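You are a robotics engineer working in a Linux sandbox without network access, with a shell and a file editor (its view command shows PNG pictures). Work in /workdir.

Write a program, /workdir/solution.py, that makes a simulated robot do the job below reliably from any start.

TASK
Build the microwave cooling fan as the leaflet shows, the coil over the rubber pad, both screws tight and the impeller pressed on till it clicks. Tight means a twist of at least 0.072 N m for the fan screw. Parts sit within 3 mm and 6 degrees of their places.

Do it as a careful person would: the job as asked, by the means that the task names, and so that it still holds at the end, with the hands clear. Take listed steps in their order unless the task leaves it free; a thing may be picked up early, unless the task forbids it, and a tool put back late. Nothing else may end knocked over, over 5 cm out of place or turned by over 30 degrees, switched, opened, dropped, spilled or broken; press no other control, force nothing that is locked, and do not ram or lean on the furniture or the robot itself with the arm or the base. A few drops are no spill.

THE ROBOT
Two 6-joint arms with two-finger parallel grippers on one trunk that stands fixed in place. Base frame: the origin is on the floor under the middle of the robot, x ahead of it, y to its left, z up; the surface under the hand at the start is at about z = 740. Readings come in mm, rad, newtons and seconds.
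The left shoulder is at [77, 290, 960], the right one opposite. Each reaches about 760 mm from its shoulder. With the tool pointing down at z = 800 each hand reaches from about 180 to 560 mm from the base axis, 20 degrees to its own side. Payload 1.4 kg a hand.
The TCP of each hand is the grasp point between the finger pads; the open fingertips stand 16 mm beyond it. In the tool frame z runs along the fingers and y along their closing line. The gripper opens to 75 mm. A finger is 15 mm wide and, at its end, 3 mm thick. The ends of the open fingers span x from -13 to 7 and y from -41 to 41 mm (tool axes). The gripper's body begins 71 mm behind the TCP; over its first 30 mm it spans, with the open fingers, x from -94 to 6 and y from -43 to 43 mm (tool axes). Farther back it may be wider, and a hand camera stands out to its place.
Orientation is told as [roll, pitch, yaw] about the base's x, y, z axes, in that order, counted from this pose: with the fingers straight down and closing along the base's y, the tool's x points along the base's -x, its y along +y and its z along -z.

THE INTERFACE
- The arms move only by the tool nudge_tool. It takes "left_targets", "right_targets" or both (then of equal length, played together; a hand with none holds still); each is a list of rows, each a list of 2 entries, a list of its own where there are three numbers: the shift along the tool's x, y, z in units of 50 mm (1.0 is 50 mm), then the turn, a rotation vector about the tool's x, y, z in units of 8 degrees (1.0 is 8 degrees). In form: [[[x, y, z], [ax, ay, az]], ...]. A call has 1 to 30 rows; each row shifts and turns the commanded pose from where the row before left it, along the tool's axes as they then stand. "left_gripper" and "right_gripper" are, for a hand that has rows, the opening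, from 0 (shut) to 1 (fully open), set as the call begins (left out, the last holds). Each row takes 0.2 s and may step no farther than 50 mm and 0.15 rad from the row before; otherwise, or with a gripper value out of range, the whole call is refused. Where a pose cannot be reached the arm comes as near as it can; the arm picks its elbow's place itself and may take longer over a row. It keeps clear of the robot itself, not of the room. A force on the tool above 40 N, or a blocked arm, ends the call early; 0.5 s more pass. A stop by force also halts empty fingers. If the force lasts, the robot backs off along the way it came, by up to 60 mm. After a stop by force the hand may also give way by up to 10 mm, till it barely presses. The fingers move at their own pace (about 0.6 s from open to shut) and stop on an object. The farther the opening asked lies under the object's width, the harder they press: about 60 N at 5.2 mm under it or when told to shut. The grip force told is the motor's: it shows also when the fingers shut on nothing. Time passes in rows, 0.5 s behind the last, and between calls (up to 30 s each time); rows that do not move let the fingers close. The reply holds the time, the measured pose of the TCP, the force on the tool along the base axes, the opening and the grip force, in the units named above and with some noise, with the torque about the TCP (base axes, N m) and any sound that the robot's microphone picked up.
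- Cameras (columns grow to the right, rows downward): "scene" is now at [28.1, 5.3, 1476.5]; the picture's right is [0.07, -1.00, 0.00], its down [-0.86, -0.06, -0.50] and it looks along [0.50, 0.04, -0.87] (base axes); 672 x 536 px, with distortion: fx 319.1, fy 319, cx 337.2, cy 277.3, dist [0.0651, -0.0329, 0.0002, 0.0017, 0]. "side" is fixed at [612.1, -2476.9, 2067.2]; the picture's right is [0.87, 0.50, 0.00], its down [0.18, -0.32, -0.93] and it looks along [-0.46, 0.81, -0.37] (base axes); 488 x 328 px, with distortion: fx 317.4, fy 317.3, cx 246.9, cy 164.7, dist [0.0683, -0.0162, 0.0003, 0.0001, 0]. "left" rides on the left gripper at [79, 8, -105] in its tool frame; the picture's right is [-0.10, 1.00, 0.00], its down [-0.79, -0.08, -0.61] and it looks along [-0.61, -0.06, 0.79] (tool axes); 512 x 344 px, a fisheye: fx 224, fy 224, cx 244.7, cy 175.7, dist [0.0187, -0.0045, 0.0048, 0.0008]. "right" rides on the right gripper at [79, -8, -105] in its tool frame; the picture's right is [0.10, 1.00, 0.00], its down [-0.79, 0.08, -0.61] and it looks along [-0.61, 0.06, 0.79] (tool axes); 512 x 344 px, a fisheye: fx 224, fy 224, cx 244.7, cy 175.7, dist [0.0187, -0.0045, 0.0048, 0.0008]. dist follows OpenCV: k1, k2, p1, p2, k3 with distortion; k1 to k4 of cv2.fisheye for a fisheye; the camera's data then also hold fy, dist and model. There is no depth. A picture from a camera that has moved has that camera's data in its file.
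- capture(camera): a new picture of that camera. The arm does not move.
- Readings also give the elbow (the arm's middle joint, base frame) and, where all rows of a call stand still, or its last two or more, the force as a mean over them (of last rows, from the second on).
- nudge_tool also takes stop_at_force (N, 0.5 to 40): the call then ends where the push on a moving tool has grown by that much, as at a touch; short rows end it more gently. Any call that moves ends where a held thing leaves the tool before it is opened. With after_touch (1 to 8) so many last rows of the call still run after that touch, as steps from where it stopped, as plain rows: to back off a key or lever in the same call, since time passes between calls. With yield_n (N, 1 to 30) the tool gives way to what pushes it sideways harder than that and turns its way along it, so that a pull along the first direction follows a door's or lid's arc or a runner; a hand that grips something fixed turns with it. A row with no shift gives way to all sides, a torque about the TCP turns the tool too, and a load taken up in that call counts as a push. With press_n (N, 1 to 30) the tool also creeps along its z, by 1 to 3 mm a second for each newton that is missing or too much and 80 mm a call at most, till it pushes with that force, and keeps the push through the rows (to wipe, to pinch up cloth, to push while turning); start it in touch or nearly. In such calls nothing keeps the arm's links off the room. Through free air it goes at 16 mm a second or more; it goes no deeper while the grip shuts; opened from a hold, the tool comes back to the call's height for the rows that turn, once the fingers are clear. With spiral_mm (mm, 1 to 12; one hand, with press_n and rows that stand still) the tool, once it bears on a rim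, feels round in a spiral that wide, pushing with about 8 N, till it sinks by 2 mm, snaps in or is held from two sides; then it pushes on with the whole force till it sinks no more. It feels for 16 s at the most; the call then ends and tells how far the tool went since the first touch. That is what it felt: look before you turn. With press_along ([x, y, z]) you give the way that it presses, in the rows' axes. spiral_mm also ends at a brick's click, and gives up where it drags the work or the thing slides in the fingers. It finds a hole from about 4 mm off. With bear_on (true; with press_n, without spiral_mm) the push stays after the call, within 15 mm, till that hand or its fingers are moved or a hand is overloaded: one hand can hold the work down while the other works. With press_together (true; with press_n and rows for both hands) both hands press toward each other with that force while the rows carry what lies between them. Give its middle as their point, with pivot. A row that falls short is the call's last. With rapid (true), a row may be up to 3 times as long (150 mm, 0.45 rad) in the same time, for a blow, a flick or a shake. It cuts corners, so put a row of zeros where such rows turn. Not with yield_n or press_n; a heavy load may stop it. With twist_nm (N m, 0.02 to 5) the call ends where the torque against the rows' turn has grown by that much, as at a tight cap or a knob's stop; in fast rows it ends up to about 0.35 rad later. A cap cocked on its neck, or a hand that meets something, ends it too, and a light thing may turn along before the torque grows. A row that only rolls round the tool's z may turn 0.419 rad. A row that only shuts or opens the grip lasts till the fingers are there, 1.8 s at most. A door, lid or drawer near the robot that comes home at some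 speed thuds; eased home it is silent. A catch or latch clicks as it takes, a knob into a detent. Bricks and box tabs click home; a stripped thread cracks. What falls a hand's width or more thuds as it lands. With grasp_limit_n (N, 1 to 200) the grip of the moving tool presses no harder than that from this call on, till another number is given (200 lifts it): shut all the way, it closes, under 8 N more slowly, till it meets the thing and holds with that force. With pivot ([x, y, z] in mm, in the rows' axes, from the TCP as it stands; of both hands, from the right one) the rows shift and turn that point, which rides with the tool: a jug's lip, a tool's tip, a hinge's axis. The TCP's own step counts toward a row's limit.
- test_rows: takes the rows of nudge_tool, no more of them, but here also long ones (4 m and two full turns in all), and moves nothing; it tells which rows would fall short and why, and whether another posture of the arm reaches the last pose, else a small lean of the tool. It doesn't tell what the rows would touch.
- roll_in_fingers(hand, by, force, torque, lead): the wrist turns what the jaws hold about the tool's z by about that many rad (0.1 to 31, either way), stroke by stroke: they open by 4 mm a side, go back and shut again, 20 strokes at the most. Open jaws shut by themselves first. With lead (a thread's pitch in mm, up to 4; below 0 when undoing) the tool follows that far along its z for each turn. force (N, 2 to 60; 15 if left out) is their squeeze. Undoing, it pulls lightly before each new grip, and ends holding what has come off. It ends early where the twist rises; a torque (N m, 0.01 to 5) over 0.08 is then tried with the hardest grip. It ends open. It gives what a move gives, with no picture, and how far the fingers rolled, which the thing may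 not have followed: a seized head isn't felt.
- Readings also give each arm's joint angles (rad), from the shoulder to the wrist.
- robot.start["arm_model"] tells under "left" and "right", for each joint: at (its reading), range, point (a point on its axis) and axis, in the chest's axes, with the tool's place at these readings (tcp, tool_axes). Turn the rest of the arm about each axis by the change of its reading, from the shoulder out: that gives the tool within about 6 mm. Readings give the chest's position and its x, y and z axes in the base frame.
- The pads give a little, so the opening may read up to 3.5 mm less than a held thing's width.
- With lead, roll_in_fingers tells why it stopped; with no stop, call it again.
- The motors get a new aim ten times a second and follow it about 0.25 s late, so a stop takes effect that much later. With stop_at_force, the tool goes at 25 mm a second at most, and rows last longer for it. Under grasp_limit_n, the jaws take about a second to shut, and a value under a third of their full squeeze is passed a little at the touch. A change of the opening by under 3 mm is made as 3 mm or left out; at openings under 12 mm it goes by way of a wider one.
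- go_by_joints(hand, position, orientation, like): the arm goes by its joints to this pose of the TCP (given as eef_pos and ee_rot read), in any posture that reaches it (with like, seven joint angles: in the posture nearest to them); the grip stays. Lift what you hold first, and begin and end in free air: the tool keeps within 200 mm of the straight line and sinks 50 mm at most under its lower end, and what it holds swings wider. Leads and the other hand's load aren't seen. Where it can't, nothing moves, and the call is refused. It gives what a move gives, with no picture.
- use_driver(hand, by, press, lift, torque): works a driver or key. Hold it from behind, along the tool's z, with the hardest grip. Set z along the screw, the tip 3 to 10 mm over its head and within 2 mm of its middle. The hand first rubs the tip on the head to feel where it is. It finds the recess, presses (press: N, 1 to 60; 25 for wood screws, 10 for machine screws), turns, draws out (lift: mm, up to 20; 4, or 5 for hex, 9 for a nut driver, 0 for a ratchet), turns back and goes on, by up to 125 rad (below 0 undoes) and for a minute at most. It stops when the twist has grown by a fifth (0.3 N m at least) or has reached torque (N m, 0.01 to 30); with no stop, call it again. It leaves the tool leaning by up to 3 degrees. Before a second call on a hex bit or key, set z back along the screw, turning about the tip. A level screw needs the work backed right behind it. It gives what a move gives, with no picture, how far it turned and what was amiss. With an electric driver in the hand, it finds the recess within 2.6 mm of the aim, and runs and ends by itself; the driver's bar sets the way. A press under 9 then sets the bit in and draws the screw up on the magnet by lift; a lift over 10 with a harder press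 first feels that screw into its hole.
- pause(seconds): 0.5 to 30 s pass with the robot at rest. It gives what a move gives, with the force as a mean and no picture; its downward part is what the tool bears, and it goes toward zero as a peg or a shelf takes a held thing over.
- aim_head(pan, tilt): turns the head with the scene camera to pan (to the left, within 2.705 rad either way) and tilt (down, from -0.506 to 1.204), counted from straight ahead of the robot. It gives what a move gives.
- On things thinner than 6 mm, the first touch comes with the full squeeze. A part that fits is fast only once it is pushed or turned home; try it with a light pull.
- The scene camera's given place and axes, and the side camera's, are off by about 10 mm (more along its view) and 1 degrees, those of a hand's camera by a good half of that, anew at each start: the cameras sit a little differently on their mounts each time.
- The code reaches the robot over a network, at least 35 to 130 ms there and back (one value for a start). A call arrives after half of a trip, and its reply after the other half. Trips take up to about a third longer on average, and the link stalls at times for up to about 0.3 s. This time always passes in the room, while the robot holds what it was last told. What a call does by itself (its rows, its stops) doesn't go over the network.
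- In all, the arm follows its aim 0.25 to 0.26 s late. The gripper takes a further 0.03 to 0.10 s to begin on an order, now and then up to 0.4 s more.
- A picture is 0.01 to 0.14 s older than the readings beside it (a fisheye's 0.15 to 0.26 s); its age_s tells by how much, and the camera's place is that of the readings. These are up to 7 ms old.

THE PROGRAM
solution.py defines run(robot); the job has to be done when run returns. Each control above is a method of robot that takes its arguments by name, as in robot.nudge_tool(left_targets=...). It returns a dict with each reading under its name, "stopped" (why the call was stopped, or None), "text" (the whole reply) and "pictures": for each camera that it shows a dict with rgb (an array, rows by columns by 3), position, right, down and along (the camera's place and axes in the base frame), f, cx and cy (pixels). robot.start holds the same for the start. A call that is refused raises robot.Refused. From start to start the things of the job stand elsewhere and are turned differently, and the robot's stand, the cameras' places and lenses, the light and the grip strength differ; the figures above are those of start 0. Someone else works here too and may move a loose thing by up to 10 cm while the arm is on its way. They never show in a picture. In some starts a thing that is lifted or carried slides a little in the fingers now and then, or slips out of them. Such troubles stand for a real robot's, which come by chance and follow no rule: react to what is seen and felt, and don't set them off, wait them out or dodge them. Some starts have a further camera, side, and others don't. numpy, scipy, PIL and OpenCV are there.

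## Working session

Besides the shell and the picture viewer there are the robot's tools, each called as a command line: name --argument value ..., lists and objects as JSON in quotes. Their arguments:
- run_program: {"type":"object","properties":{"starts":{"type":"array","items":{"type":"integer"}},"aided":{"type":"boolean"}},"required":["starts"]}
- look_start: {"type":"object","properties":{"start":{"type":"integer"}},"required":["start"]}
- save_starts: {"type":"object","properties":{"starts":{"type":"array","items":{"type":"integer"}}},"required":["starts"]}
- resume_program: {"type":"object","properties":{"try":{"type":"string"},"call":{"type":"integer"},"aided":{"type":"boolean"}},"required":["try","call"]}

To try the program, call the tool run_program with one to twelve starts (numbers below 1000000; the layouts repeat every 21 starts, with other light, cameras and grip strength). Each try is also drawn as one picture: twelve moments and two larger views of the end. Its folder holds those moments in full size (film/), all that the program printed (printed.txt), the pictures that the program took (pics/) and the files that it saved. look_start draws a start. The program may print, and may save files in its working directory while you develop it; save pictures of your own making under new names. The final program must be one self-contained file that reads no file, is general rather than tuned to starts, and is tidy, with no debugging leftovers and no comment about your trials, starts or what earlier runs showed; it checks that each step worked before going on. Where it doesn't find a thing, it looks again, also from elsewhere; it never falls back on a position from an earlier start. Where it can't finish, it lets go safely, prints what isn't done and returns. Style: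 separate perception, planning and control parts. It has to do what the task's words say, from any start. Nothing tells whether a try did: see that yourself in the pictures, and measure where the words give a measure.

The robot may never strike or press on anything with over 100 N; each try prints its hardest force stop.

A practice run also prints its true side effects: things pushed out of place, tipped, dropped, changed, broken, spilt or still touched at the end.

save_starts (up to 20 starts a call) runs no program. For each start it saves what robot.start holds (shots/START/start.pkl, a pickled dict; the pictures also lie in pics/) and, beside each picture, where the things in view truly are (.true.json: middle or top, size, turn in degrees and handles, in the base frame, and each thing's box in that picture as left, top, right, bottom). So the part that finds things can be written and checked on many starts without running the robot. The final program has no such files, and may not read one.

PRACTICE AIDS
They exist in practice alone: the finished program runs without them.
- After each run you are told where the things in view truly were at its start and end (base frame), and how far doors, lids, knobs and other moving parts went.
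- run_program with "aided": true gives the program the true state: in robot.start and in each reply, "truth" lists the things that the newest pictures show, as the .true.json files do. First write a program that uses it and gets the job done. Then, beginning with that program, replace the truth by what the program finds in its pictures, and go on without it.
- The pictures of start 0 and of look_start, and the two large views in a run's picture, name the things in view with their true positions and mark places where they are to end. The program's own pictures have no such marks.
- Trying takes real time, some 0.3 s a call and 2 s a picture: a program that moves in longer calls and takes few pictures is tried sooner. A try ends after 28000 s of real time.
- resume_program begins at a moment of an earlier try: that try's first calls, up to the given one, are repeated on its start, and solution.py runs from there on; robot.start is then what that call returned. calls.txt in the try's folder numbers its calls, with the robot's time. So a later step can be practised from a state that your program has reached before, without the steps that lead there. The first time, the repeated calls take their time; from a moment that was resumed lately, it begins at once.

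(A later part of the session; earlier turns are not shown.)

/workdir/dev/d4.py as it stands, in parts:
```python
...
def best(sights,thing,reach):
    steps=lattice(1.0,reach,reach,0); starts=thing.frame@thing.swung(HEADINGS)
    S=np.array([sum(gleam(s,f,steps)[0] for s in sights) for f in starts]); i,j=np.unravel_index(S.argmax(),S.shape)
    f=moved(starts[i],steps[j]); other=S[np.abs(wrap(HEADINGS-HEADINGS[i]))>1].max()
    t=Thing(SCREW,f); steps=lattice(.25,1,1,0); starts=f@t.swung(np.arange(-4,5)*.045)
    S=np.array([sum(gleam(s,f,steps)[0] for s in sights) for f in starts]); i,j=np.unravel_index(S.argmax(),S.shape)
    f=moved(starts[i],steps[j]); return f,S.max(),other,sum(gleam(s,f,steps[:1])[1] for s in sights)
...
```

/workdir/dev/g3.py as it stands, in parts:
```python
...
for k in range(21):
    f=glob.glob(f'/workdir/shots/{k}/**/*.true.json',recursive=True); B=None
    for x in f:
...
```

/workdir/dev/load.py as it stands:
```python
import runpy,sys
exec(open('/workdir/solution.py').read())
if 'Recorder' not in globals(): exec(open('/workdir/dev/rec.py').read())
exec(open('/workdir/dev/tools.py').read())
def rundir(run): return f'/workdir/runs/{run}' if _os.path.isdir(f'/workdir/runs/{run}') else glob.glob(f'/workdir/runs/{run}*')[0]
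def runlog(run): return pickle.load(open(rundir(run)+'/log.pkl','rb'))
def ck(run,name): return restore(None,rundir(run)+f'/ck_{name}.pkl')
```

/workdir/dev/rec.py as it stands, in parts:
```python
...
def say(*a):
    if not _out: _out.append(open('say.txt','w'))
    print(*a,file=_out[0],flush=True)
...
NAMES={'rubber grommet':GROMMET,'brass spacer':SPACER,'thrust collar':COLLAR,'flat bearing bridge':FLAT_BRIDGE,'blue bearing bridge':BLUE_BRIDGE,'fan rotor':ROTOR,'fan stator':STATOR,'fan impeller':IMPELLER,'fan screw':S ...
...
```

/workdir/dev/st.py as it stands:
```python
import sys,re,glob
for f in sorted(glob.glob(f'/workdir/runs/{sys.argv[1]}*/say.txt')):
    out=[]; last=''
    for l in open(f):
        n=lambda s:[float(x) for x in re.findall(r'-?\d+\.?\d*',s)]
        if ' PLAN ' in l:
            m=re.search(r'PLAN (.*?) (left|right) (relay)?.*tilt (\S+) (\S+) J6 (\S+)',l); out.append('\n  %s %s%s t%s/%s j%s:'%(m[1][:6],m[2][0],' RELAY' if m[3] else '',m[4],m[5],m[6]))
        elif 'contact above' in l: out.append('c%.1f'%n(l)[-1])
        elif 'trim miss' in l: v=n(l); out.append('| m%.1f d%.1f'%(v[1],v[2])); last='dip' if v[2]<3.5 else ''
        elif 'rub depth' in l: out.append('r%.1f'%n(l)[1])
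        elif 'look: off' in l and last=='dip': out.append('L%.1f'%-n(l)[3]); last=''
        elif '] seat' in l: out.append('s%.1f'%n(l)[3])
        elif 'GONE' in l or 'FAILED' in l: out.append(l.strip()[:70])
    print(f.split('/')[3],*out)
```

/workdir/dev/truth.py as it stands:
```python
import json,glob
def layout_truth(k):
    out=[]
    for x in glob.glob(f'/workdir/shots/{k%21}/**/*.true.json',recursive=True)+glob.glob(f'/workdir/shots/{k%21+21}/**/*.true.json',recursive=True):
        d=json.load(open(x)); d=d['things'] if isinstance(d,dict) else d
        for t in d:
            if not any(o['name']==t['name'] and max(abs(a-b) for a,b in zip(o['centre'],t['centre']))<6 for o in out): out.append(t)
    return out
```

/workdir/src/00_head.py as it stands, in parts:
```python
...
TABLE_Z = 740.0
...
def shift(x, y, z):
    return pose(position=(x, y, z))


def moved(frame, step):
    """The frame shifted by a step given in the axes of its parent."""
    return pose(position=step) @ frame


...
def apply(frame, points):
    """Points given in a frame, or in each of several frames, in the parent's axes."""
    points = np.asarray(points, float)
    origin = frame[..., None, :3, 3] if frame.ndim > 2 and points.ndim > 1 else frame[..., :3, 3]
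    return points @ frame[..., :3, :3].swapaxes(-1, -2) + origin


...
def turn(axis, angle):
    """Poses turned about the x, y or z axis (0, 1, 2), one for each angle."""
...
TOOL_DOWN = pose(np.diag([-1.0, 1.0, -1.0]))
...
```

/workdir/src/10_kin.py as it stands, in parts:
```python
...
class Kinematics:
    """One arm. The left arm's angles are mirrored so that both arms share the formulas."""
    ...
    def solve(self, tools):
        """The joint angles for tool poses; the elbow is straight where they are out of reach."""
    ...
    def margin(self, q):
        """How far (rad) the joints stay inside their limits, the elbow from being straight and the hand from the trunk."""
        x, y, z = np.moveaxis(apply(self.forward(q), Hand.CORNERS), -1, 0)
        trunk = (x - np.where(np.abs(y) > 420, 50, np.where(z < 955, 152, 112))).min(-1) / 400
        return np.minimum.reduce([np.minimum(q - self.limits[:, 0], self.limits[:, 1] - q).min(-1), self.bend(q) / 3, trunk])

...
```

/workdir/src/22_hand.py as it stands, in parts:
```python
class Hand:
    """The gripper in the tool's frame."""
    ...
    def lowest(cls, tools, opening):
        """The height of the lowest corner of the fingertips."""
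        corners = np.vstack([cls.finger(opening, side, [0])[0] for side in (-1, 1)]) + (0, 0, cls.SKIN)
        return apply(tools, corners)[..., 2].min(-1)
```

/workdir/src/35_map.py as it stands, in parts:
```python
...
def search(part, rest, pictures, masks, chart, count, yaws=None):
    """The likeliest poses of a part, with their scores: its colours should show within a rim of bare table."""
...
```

View /tmp/v.png

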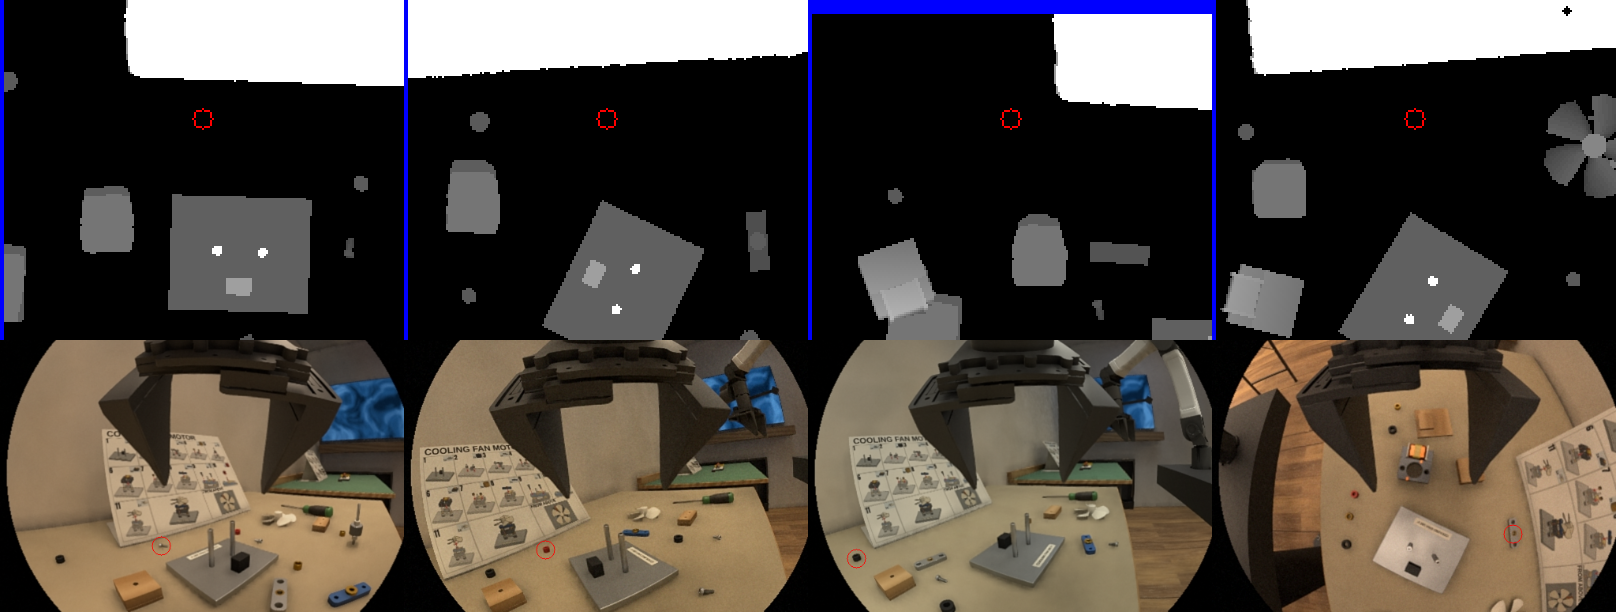

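```bash
cd /workdir && cat > dev/g5.py <<'EOF'
exec(open('/workdir/dev/load.py').read()); exec(open('/workdir/dev/truth.py').read())
for k in range(21):
    T=layout_truth(k); far=[(t['name'],t['centre'][:2],round(min(np.hypot(t['centre'][0]-60,t['centre'][1]-y) for y in (300,-300)))) for t in T if t['name'] in NAMES]
    print(k,len(far),[f for f in far if f[2]>610], [(t['name'],t['centre'],t['size']) for t in T if 'leaf' in t['name']])
S=pickle.load(open('shots/1/start.pkl','rb')); K=Kinematics('left',S)
for b in (0,.15,.25,.35):
  for bend in (.15,.3,.45):
    Y,A,B=np.meshgrid(np.arange(-3.1,3.1,.05),np.arange(-1,1,.02),(-b,b),indexing='ij'); Y,A,B=Y.ravel(),A.ravel(),B.ravel()
    T=turn(2,Y)@turn(0,B)@turn(1,A)@TOOL_DOWN@shift(*-Hand.PAD); T[:,2,3]+=TABLE_Z-Hand.lowest(T,18); ok=apply(T,Hand.CORNERS)[...,2].min(-1)>TABLE_Z+4
    T,Y,A,B=T[ok],Y[ok],A[ok],B[ok]; best=None
    for r in range(650,740,3):
        q=K.solve(moved(T,(60+r,300,0))); ok=(K.bend(q)>bend)&(K.margin(q)>.025)
        if not ok.any(): break
        i=np.flatnonzero(ok)[0]; best=(r,Y[i],A[i],B[i],q[i])
    print('b',b,'bend',bend,best[0],np.round(best[1:4],2),best[4])
EOF
timeout 570 python dev/g5.py | cut -c1-250
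```

```text
0 13 [('rubber grommet', [701.0, 143.0], 660)] []
1 15 [] []
2 14 [('blue bearing bridge', [641.0, -70.0], 625)] []
3 12 [('fan rotor', [618.0, 49.0], 612)] []
4 14 [] [('leaflet', [621.0, -277.0, 873.0], [420.0, 193.0, 265.0])]
5 15 [] []
6 14 [('rubber grommet', [691.0, 188.0], 641), ('thrust collar', [697.0, 61.0], 680)] []
7 14 [] []
8 10 [('blue bearing bridge', [650.0, -6.0], 659)] []
9 13 [] []
10 13 [('rubber grommet', [744.0, 168.0], 697)] []
11 14 [] []
12 15 [('rubber grommet', [642.0, 80.0], 622)] []
13 13 [] []
14 13 [] []
15 13 [] []
16 13 [] []
17 13 [] []
18 13 [] []
19 13 [('fan stator', [676.0, 259.0], 617), ('thrust collar', [623.0, -27.0], 626)] []
20 12 [] []
b 0 bend 0.15 683 [-0.15 -0.8   0.  ] [0.02 1.5  0.41 0.44 1.7  0.12]
b 0 bend 0.3 680 [-0.1 -0.8  0. ] [0.02 1.43 0.54 0.37 1.65 0.08]
b 0 bend 0.45 671 [-0.15 -0.8   0.  ] [0.03 1.35 0.71 0.29 1.7  0.12]
b 0.15 bend 0.15 683 [-0.35 -0.78  0.15] [0.02 1.5  0.4  0.47 1.72 0.37]
b 0.15 bend 0.3 677 [-0.4  -0.78  0.15] [0.03 1.42 0.56 0.39 1.77 0.41]
b 0.15 bend 0.45 671 [-0.35 -0.78  0.15] [0.02 1.35 0.7  0.31 1.73 0.37]
b 0.25 bend 0.15 686 [-0.4  -0.76  0.25] [-0.    1.49  0.41  0.45  1.67  0.46]
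b 0.25 bend 0.3 680 [-0.5  -0.76  0.25] [0.02 1.42 0.56 0.39 1.76 0.54]
b 0.25 bend 0.45 674 [-0.45 -0.76  0.25] [0.01 1.35 0.7  0.31 1.71 0.5 ]
b 0.35 bend 0.15 692 [-0.65 -0.76  0.35] [0.02 1.49 0.43 0.42 1.81 0.71]
b 0.35 bend 0.3 689 [-0.6  -0.76  0.35] [0.01 1.43 0.56 0.35 1.76 0.67]
b 0.35 bend 0.45 683 [-0.5  -0.76  0.35] [-0.01  1.37  0.69  0.27  1.68  0.59]
```

```bash
cd /workdir && python - <<'EOF'
exec(open('/workdir/dev/truth.py').read())
import cv2,numpy as np
for t in layout_truth(16): print(t['name'],t['centre'],t['yaw'],t['tilt'],end='; ')
ims=[]
for k in (16,37):
  for x in sorted(glob.glob(f'/workdir/shots/{k}/**/*.true.json',recursive=True)):
    d=json.load(open(x)); d=d['things'] if isinstance(d,dict) else d
    for t in d:
        if t['name']=='fan stator' and 'side' not in x:
            l,tp,r,b=t['box'] if 'box' in t else t['box_px']; im=cv2.imread(x.replace('.true.json','.png')); c=im[max(int(tp)-25,0):int(b)+25,max(int(l)-25,0):int(r)+25]; ims.append(cv2.resize(c,(380,380),interpolation=cv2.INTER_CUBIC))
cv2.imwrite('/tmp/v.png',np.hstack(ims))
EOF
```

```text
fan base [510.0, 18.0, 776.0] 162.0 0; rubber grommet [388.0, 5.0, 745.0] -162.0 0; brass spacer [518.0, -107.0, 745.0] -153.0 0; rubber grommet [469.0, -89.0, 745.0] -12.0 0; brass spacer [327.0, 49.0, 745.0] 72.0 0; brass spacer [360.0, 140.0, 745.0] 78.0 0; flat bearing bridge [426.0, 419.0, 744.0] -73.0 0; fan rotor [419.0, 249.0, 781.0] -56.0 0; fan stator [461.0, 428.0, 756.0] 11.0 3; blue bearing bridge [315.0, 88.0, 746.0] -179.0 0; thrust collar [480.0, 219.0, 745.0] -49.0 0; fan impeller [575.0, -231.0, 753.0] -180.0 0; fan screw [340.0, -2.0, 743.0] -102.0 80; fan screw block [442.0, -200.0, 748.0] -90.0 0; stator rest [496.0, 310.0, 745.0] -90.0 0; rotor block [552.0, 190.0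, 749.0] -90.0 0; green screwdriver [408.0, -331.0, 755.0] -6.0 0; 
```

View /tmp/v.png

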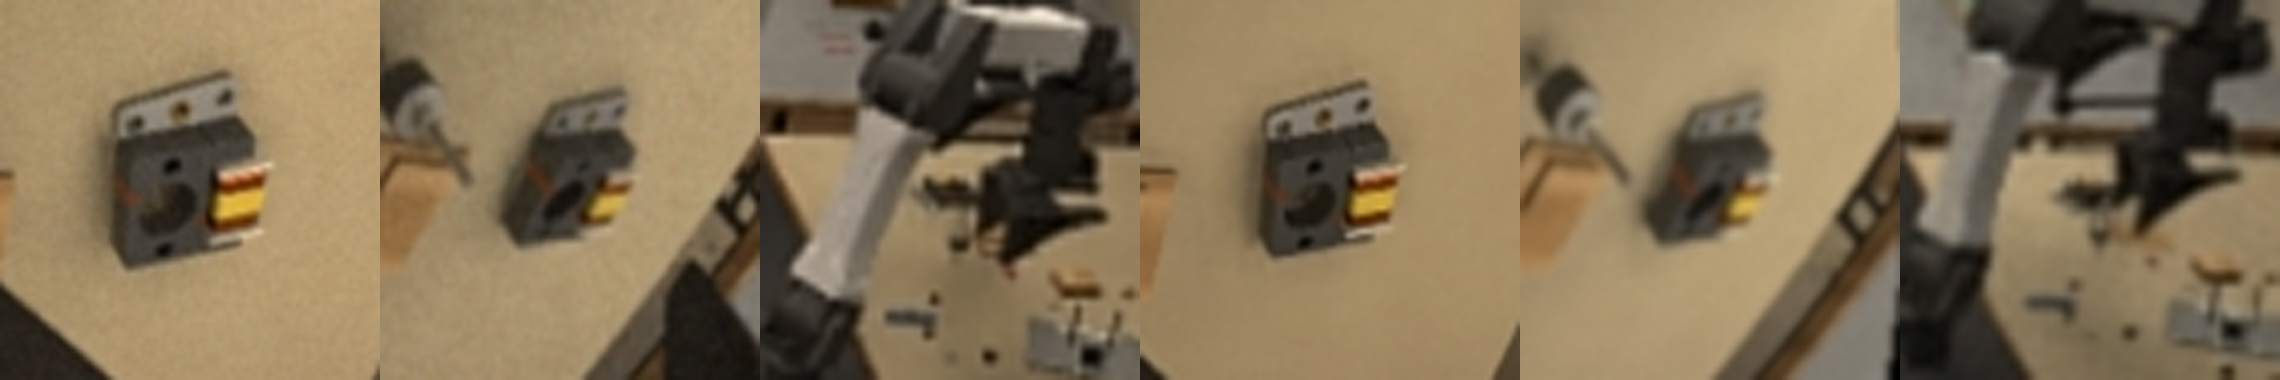

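```bash
cd /workdir && python - <<'EOF'
import glob,re
for f in sorted(glob.glob('runs/019*/say.txt')):
    L=open(f).read().split('\n'); out=[]
    for i,l in enumerate(L):
        if l.startswith('   truth') and 'built' in L[i-1]:
            m=re.search(r'built (.*) q(\S+) n(\d+) d \[(.*?)\].*colour (\S+)',L[i-1]); out.append('%s q%s n%s z%s c%s'%(m[1][:5],m[2],m[3],m[4].split()[2],m[5]))
    print(f[5:-8],'; '.join(out)); T=[l for l in L if l.startswith('   truth')]; print('   ',T[-1][:420] if T else '')
EOF
python dev/st.py 019 | tr '\n' ' ' | cut -c1-5200; grep -n "not where" -B12 runs/019_start8/say.txt | sed 's/  */ /g' | cut -c1-150
```

```text
019_start1 gromm q0.82 n45 z0. c0.63; gromm q0.65 n46 z0. c0.38
       truth: base [462.0, -37.0, 776.0] -91.0 0 grommet(-22 -2 17 y-106 t0) grommet(23 -3 17 y-133 t0)
019_start13 gromm q0.80 n65 z0.1 c0.44; gromm q0.81 n63 z0. c0.45
       truth: base [441.0, 102.0, 776.0] 147.0 0 grommet(22 -3 17 y-145 t0) grommet(-22 -3 17 y-137 t0)
019_start3 gromm q0.87 n61 z0.1 c0.61; gromm q0.85 n61 z0. c0.41; flat  q0.61 n81 z-0.1 c0.95; space q0.74 n49 z0.1 c0.40; space q0.60 n51 z0. c0.25
       truth: base [467.0, 5.0, 776.0] -104.0 0 grommet(22 -3 17 y-156 t0) grommet(-22 -1 17 y-158 t0) spacer(-22 -1 35 y113 t0) spacer(23 -2 35 y-155 t0) bridge(-0 -2 26 y0 t0) rotor(-6 3 78 y52 t2)
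019_start5 gromm q0.80 n63 z0.1 c0.33; gromm q0.85 n62 z0.2 c0.63; flat  q0.76 n110 z-0. c0.94; space q0.60 n54 z0. c0.40; space q0.80 n48 z0.1 c0.19; rotor q0.60 n165 z-0. c0.97; stato q0.58 n257 z-0.2 c0.57; space q0.66 n63 z-0.1 c0.54; space q0.37 n42 z-0. c0.47
       truth: base [362.0, -56.0, 776.0] 51.0 0 grommet(23 -2 17 y-153 t0) spacer(22 -3 35 y-45 t0) spacer(-22 -3 63 y161 t0) grommet(-22 -3 17 y162 t0) spacer(23 -2 63 y-29 t0) spacer(-22 -3 35 y-169 t0) bridge(-0 -3 26 y0 t0) rotor(-0 -3 58 y-44 t0) stator(-1 12 49 y0 t0)
019_start8 gromm q0.79 n63 z0. c0.35; gromm q0.80 n59 z0. c0.50; flat  q0.57 n94 z0.1 c0.88; space q0.71 n51 z-0. c0.29; space q0.63 n53 z0. c0.42; rotor q0.48 n169 z0. c0.96; stato q0.60 n283 z-0.1 c0.53; space q0.28 n28 z0. c0.14; space q0.33 n50 z-0. c0.47; blue  q0.58 n170 z-0.2 c0.55
       truth: base [494.0, 92.0, 776.0] 107.0 0 grommet(22 -3 17 y-110 t0) spacer(22 -3 63 y-86 t0) spacer(-23 -2 35 y111 t0) grommet(-22 -3 17 y-86 t0) spacer(23 -3 35 y97 t0) spacer(-23 -2 63 y83 t0) bridge(0 -3 26 y0 t0) rotor(0 -3 58 y106 t0) stator(0 11 49 y0 t0) bridge(0 -2 74 y179 t0) screw(19 -3 129 y-178 t6)
019_start9 gromm q0.79 n45 z0. c0.52; gromm q0.74 n41 z0.1 c0.44; flat  q0.72 n113 z-0. c0.98; space q0.88 n49 z0.1 c0.27; space q0.78 n47 z0.1 c0.29; rotor q0.59 n164 z0. c0.96; stato q0.68 n229 z-0.1 c0.69; space q0.66 n45 z0. c0.33; space q0.44 n40 z0.1 c0.46; blue  q0.69 n169 z-0.2 c0.68
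       truth: base [459.0, 21.0, 776.0] -86.0 0 grommet(23 -4 17 y51 t0) spacer(-23 -3 63 y-46 t0) spacer(-22 -3 35 y89 t0) grommet(-22 -3 17 y-106 t0) spacer(23 -4 63 y-121 t0) bridge(1 -3 26 y0 t0) rotor(-0 -3 58 y-110 t0) stator(-0 11 49 y-1 t0) bridge(-0 -3 74 y-1 t0)
019_start1    gromme r t0.00/0.00 j-1.7: c0.6 | m0.3 d6.8 s1.0    gromme r t0.00/0.00 j1.7: c0.7 | m0.1 d7.1 s1.2    flat b l t0.50/0.50 j1.0: GONE    flat b l t0.50/0.50 j1.0: GONE    flat b l t0.50/0.50 j1.0: GONE    flat b l t0.50/0.50 j1.0: GONE    flat b l t0.50/0.50 j1.0: GONE    flat b l t0.50/0.50 j1.0: GONE    flat b l t0.50/0.50 j1.0: GONE    flat b l t0.50/0.50 j1.0: GONE FAILED the flat bridge could not be taken up 019_start13    gromme l t0.00/0.00 j1.6: c1.2 | m0.4 d9.3 s1.4    gromme l t0.00/0.00 j1.6: c1.1 | m0.4 d10.8 s0.9 FAILED no flat bridge lies within reach 019_start3    gromme l t0.00/0.00 j-1.5: c0.5 | m0.4 d3.0 r14.8 L14.5 s2.3    gromme r t0.10/0.10 j1.8: c1.1 | m0.4 d7.5 s0.1    flat b l t0.40/0.40 j1.2: GONE    flat b l t0.40/0.40 j1.2: c0.5 | m0.5 d7.6 s1.3    spacer l t0.00/0.00 j-1.5: c0.6 | m0.1 d11.2 s3.2    spacer r t0.00/0.00 j-1.7: c1.3 | m0.3 d8.9 s1.1    rotor l t0.60/0.60 j1.3: GONE    rotor l t0.60/0.60 j1.3: | m1.3 d-1.4 r-1.6 L-2.2 | m2.4 d-0.7 r-0.5 L-1.1 | m4.7 d0.0 r-0.2 L-0.7 | m3.5 d0.1 r0.1 L-0.2 | m6.1 d1.3 r1.3 L0.6 | m5.7 d1.5 r1.5 L0.5 | m6.2 d2.2 r2.0 L0.9 FAILED the rotor does not go onto the flat bridge 019_start5    gromme r t0.10/0.10 j1.6: c1.9 | m0.4 d9.9 s0.1    gromme l t0.50/0.50 j1.6: GONE    gromme l t0.50/0.50 j1.6: c-1.0 | m0.3 d1.3 r2.0 L0.9 | m0.4 d2.0 r3.4 L3.7 s1.2    flat b l t0.40/0.40 j1.5: GONE    flat b l t0.20/0.20 j-1.6: c0.5 | m0.2 d9.8 s1.0    spacer l t0.00/0.00 j-1.7: c1.0 | m0.4 d13.3 s1.3    spacer r t0.20/0.20 j1.6: c1.7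 | m0.3 d11.1 s0.7    rotor l t0.10/0.10 j-1.6: | m0.2 d10.2 s-1.1    stator r t0.50/0.64 j1.4: | m1.0 d2.8 r2.9 L3.5 s-2.4    spacer l t0.10/0.10 j-1.6: c0.7 | m0.3 d11.6 s-1.3    spacer l t0.70/0.70 j1.6: c-0.6 | m0.3 d9.4 s-0.6    blue b l t0.10/0.10 j-1.6: FAILED the left arm was stopped: stopped in row 12 (left hand): the ar 019_start8    gromme l t0.10/0.10 j1.8: c2.0 | m0.3 d12.9 s3.1    gromme l t0.10/0.10 j-1.6: c2.4 | m0.1 d-3.5 r-1.7 L-0.6 | m0.6 d-3.0 r-2.8 L-1.9 | m0.3 d0.1 r15.9 L16.3 s2.5    flat b l t0.40/0.40 j0.9: c3.1 c-0.1 | m0.8 d-4.8 r-4.5 L-3.7 | m0.5 d-4.5 r-4.5 L-3.6 | m0.8 d-4.2 r-4.1 L-3.1 | m0.4 d8.6 s1.0    spacer l t0.10/0.10 j1.8: c2.6 | m0.1 d12.4 s1.9    spacer l t0.50/0.50 j1.5: c2.1 c-0.0 | m0.1 d9.2 s1.9    rotor l t0.20/0.20 j1.8: | m0.2 d8.8 s-3.2    stator l RELAY t0.01/0.01 j1.6:    stator l t0.10/0.23 j-0.7: | m0.9 d9.5 s0.1    spacer l t0.60/0.60 j0.8: c1.5 | m0.6 d-2.6 r-2.5 L-1.5 | m0.1 d8.5 s-0.7    spacer l t0.76/0.76 j1.2: c1.6 | m0.4 d-1.5 r-1.3 L-0.3 | m0.5 d-1.6 r-1.8 L0.0 | m0.4 d8.1 s-1.2    blue b r RELAY t0.70/0.70 j0.3: c1.1    blue b l t0.30/0.30 j0.9: c2.3 | m0.3 d5.4 | m0.7 d5.1 s-1.9    screw r t0.50/0.92 j-0.8: c3.7 FAILED the base is not where it was 019_start9    gromme l t0.00/0.00 j-1.5: c1.6 c0.7 | m0.3 d-1.5 r-0.4 L-2.2 | m0.4 d10.9 s0.7    gromme l t0.00/0.00 j1.6: c0.2 | m0.3 d12.9 s1.4    flat b l t0.10/0.10 j0.9: c1.0 | m0.1 d11.9 s-0.4    spacer l t0.00/0.00 j1.7: c0.7 c0.1 | m0.3 d10.4 s1.2    spacer l t0.00/0.00 j1.6: c0.3 | m0.3 d9.6 s1.1    rotor l t0.00/0.00 j-1.6: | m0.4 d9.9 s-1.4    stator l RELAY t0.00/0.04 j1.5:    stator l t0.30/0.17 j-0.6: | m0.7 d2.3 r2.3 L1.8 | m1.1 d14.1 s0.2    spacer l t0.20/0.20 j-1.5: c2.8 | m0.4 d10.2 s0.2    spacer r t0.60/0.60 j-1.0: c2.4 c-0.1 | m0.3 d-2.5 r-2.4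 L-2.0 | m0.0 d8.5 s0.1    blue b l t0.20/0.20 j0.9: c0.9 | m0.9 d6.6 s1.8 s-2.5    screw l RELAY t0.40/0.40 j1.0:    screw l RELAY t0.40/0.40 j-1.4:    screw l RELAY t0.50/0.50 j0.8: c0.4 c-0.1    screw r t0.70/0.72 j-1.7: GONE    screw r RELAY t0.70/0.70 j1.5: c1.8 c0.4 FAILED the fingers did not get hold of the screw 
449-[417] PLAN screw right cost 1.7 [413.31 -51.93 744.44] tilt 0.50 0.92 J6 -0.8 grip 8.6
450- ~ [420] resight screw q0.57 n74 d [0.3 2.7 0. ] [ 0 0 -59] colour 0.83 [np.float64(0.56), np.float64(0.43), np.float64(0.37), np.float64(0.57)]
451- land [421] [0.89 1.18 1.49]
452- ~ [422] resight screw q0.58 n74 d [-1.2 2.5 -0. ] [ 0 0 33] colour 0.71 [np.float64(0.58)]
453- wrist [423] right [ 0. -16. 9.] short [0. 1.2 6.7] lead [-11. 18. 18.]
454- [425] contact above 3.7
455- ~ [425] resight screw q0.32 n74 d [ 0.9 -0.8 -0. ] [ 0 0 214] colour 0.60 [np.float64(0.32)]
456- [425] in hand error [0.72 1.88 0.36]
457- [426] closed 7.7 59.5 N [13.03 -0. 22.51]
458- [427] lifted 7.7 58.7 N
459- ~ [429] held screw q0.40 n48 d [ 0.2 0. -0. ] [0 6 0] [13.18 0.02 22.5 ]
460- ~ [429] base q0.65 n22 d [-0.1 6.2 -0.8] [-1 0 1]
461:FAILED the base is not where it was
```

```bash
cd /workdir && python - <<'EOF'
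import pickle,numpy as np
np.set_printoptions(precision=3,suppress=True,linewidth=150)
s,l=pickle.load(open('runs/021_start1/log.pkl','rb')); G={}
for n,k,r in l[193:]:
    if n!='nudge_tool' or 'right_targets' not in k: continue
    R=np.abs(np.array(k['right_targets'])).reshape(len(k['right_targets']),-1).max(1)<1e-6; still=len(R)-1-np.flatnonzero(np.r_[True,~R])[-1]+1
    G.setdefault((int(still),'mean' in r['text']),[]).append(r['left_moment']+r['left_ft_force'])
for g,v in G.items(): print(g,len(v),np.std(v,0))
print([x for x in l[250][2]['text'].split('\n') if 'right' in x])
# end-of-stroke moments
out=[]
for i,(n,k,r) in enumerate(l):
    if i>196 and n=='nudge_tool' and k.get('rapid') and k['right_gripper']<.12: out.append((r['right_moment'][2],*r['right_ft_force'],r['right_gripper_force']))
out=np.array(out); print(out[:,0],out[:,0].mean(),out[:,0].std()); print(out[:,1:4].mean(0),out[:,1:4].std(0))
s,l=pickle.load(open('runs/020_start1/log.pkl','rb')); out=[]
for i,(n,k,r) in enumerate(l):
    if n=='nudge_tool' and k.get('rapid'):
        h='left' if 'left_targets' in k else 'right'
        if k[h+'_gripper']<.12: out.append(r[h+'_moment'][2])
print(np.array(out))
s,l=pickle.load(open('runs/021_start7/log.pkl','rb')); print([r['right_moment'][2] for n,k,r in l if k.get('rapid') and k['right_gripper']<.12])
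EOF
```

```text
(0, False) 6 [0.016 0.012 0.022 0.576 0.281 0.293]
(1, False) 64 [0.021 0.021 0.022 0.489 0.486 0.514]
['right_eef_pos: [457.6, -15.2, 834.6]', 'right_ee_rot: [0.033, -0.227, -0.049]', 'right_ft_force: [0.5, 0.2, 0.2]', 'right_moment: [0.1, 0.0, 0.04]', 'right_gripper_width: 8.1', 'right_gripper_force: 8.6', 'right_joint angles: [0.606, 0.902, 0.0, 1.087, 0.953, 1.682, 0.641]', 'right_elbow: [247.0, -171.1, 1123.9]', "right joints allow a turn about the tool's z of: [1.396, -2.793]"]
[0.07 0.09 0.07 0.08 0.08 0.07 0.09 0.08 0.1  0.06 0.08 0.1  0.09 0.08 0.05 0.04 0.09 0.08 0.06 0.06 0.04 0.07 0.09 0.06 0.01 0.11 0.07 0.06] 0.07250000000000001 0.020809510188510308
[0.511 0.096 1.789] [1.889 1.477 1.903]Traceback (most recent call last):
  File "<stdin>", line 19, in <module>
KeyError: 'right_gripper'
```

```bash
cd /workdir && grep -h "out of reach, appr" runs/01[5-9]*/say.txt runs/02*/say.txt | cut -c1-330; grep -v '^  ~' runs/020_start3/say.txt | tail -8 | sed 's/  */ /g' | cut -c1-170;  grep -v '^  ~' runs/021_start1/say.txt | sed -n '/PLAN screw/,/^CHECKPOINT 11/p' | sed 's/  */ /g' | cut -c1-150 | head -50
```

```text
    >> [110] nudge_tool right hand out of reach, approached as far as the arm can: row 5 (row 5: the arm would meet the robot's body; short by 4.0 mm and 0.017 rad) | right joints allow a turn about the tool's z of: [0.524, 0.0]
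    >> [314] nudge_tool left hand out of reach, approached as far as the arm can: row 11 (row 11: the arm would meet the robot's body; short by 6.0 mm and 0.035 rad) | stops so far: 1 | stopped in row 12 (left hand): the arm was blocked (arm near the robot's body); the commanded pose is now the measured one
    >> [261] nudge_tool right hand out of reach, approached as far as the arm can: row 2 (row 2: the arm can't take that pose from this posture; short by 5.0 mm and 0.052 rad)
    >> [71] nudge_tool left hand out of reach, approached as far as the arm can: row 27 (row 27: the arm would meet the robot's body; short by 4.0 mm and 0.0 rad)
 [249] t505 back [-3.9 -5.1 4.2] held 0.0 9N [-7.3 -1.6 7.5] end [ 1.1 2.9 22.6] low 18.4 twist 0.050 Mz 0.04 
 [252] t512 back [-4.4 -4.2 13.3] held 0.0 34N [ 2.5 2. 26.4] end [-9.8 -8. 8.7] low 4.5 twist 0.111 Mz 0.05 
 [255] t520 back [-1. -0.8 18.6] held 0.0 33N [-1.1 -0.4 18.4] end [ 2.6 4.1 35. ] low 30.7 twist 0.070 Mz 0.06 
 [258] t527 back [-3.5 -3.2 23. ] held 0.0 33N [-4. -3.5 25.1] end [ 2.1 3.5 40.3] low 36.1 twist 0.082 Mz 0.05 
 >> [261] nudge_tool right hand out of reach, approached as far as the arm can: row 2 (row 2: the arm can't take that pose from this posture; short by 5.0 mm and 0.052 ra
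FAILED the right arm was stopped: out of reach
 truth: base [467.0, 5.0, 776.0] -104.0 0 bridge(0 0 73 y0 t14)
CHECKPOINT end call 261 t 532.2 cpu 22
[96] PLAN screw left relay cost 2.6 [227.05 100. 743.58] tilt 0.50 0.50 J6 -1.7 grip 8.6
 GONE
[124] PLAN screw right relay cost 2.9 [ 560.18 -337.16 743.58] tilt 0.00 0.00 J6 -0.0 grip 8.6
 GONE
[152] PLAN screw right relay cost 2.6 [ 429.23 -183.55 743.58] tilt 0.00 0.00 J6 -0.0 grip 8.6
 land [156] [-2.06 0. -0.07]
 wrist [158] right [ 0. 4. 45.] short [ 0. -0.6 4.8] lead [ 7. 29. 14.]
 [160] contact above 1.7
 [160] in hand error [ 1.27 -0.13 0.02]
 [161] closed 7.8 58.2 N [10.64 0.17 15.37]
 [162] lifted 7.6 57.5 N (z29 y49 t79)
[169] PLAN screw left cost 1.2 [261.56 54.24 743.58] tilt 0.60 0.78 J6 1.4 grip 8.6
 land [173] [-0.57 0. -0.35]
 [176] contact above 2.1
 [176] in hand error [0.72 1.48 0.71]
 [177] closed 7.8 58.0 N [10.33 0. 25.18]
 [178] lifted 7.8 57.9 N (z28 y152 t80)
 [181] look: off entry [-2.26 -1.65 42.75] turn [-19. -7. -4.] open 7.8 (z125 y58 t3)
 land [182] [-1.6 0.57 0.62]
 [183] look: off entry [ 2.25 -2.39 5.13] turn [25. 8. 0.] open 7.8 (z87 y58 t3)
 wrist [184] left [ 0. -14. 31.] short [0. 1.2 5.9] lead [ 1. 18. 11.]
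 wrist [185] left [0. 0. 7.] short [-0. -0. -0.7] lead [ 1. -0. 15.]
 [186] trim miss 0.18 dip depth 6.6 [-0.7 -0.38 -6.7 ]
 [187] look: off entry [-1.03 0.09 -7.5 ] turn [ 36. 28. -25.] open 7.8 (z75 y57 t0)
 [188] look: off entry [-1.06 0.09 -8.06] turn [ 36. 24. -25.] open 7.8 (z75 y57 t0)
 truth: base [462.0, -37.0, 776.0] -91.0 0 bridge(0 -2 74 y0 t0) screw(-22 -2 75 y148 t0)
CHECKPOINT 11 call 192 t 433.7 cpu 50
```

```bash
cd /workdir && ls && wc -l src/*.py dev/rec.py dev/r2.py && cat build.sh
```

```text
build.sh
c1.pkl
c2.pkl
c3.pkl
claims
dev
dims.pkl
finger.pkl
imp.pkl
lay.py
mont.py
obs.pkl
pics
runs
shots
solution.py
src
start0
store
t.py
v
   143 src/00_head.py
    98 src/10_kin.py
   131 src/20_shapes.py
    69 src/22_hand.py
   204 src/24_parts.py
   251 src/30_picture.py
   130 src/35_map.py
   104 src/40_calib.py
   280 src/45_bench.py
   278 src/50_plan.py
    68 src/55_swing.py
   297 src/60_arm.py
   112 src/70_scout.py
   195 src/80_handle.py
    80 src/85_screw.py
    38 src/90_job.py
    84 dev/rec.py
    27 dev/r2.py
  2589 total
#!/bin/bash
# build.sh [dev files...]: concatenates the sources
rm -rf claims; mkdir claims
cat src/*.py "$@" > solution.py; python -c "import solution"
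```

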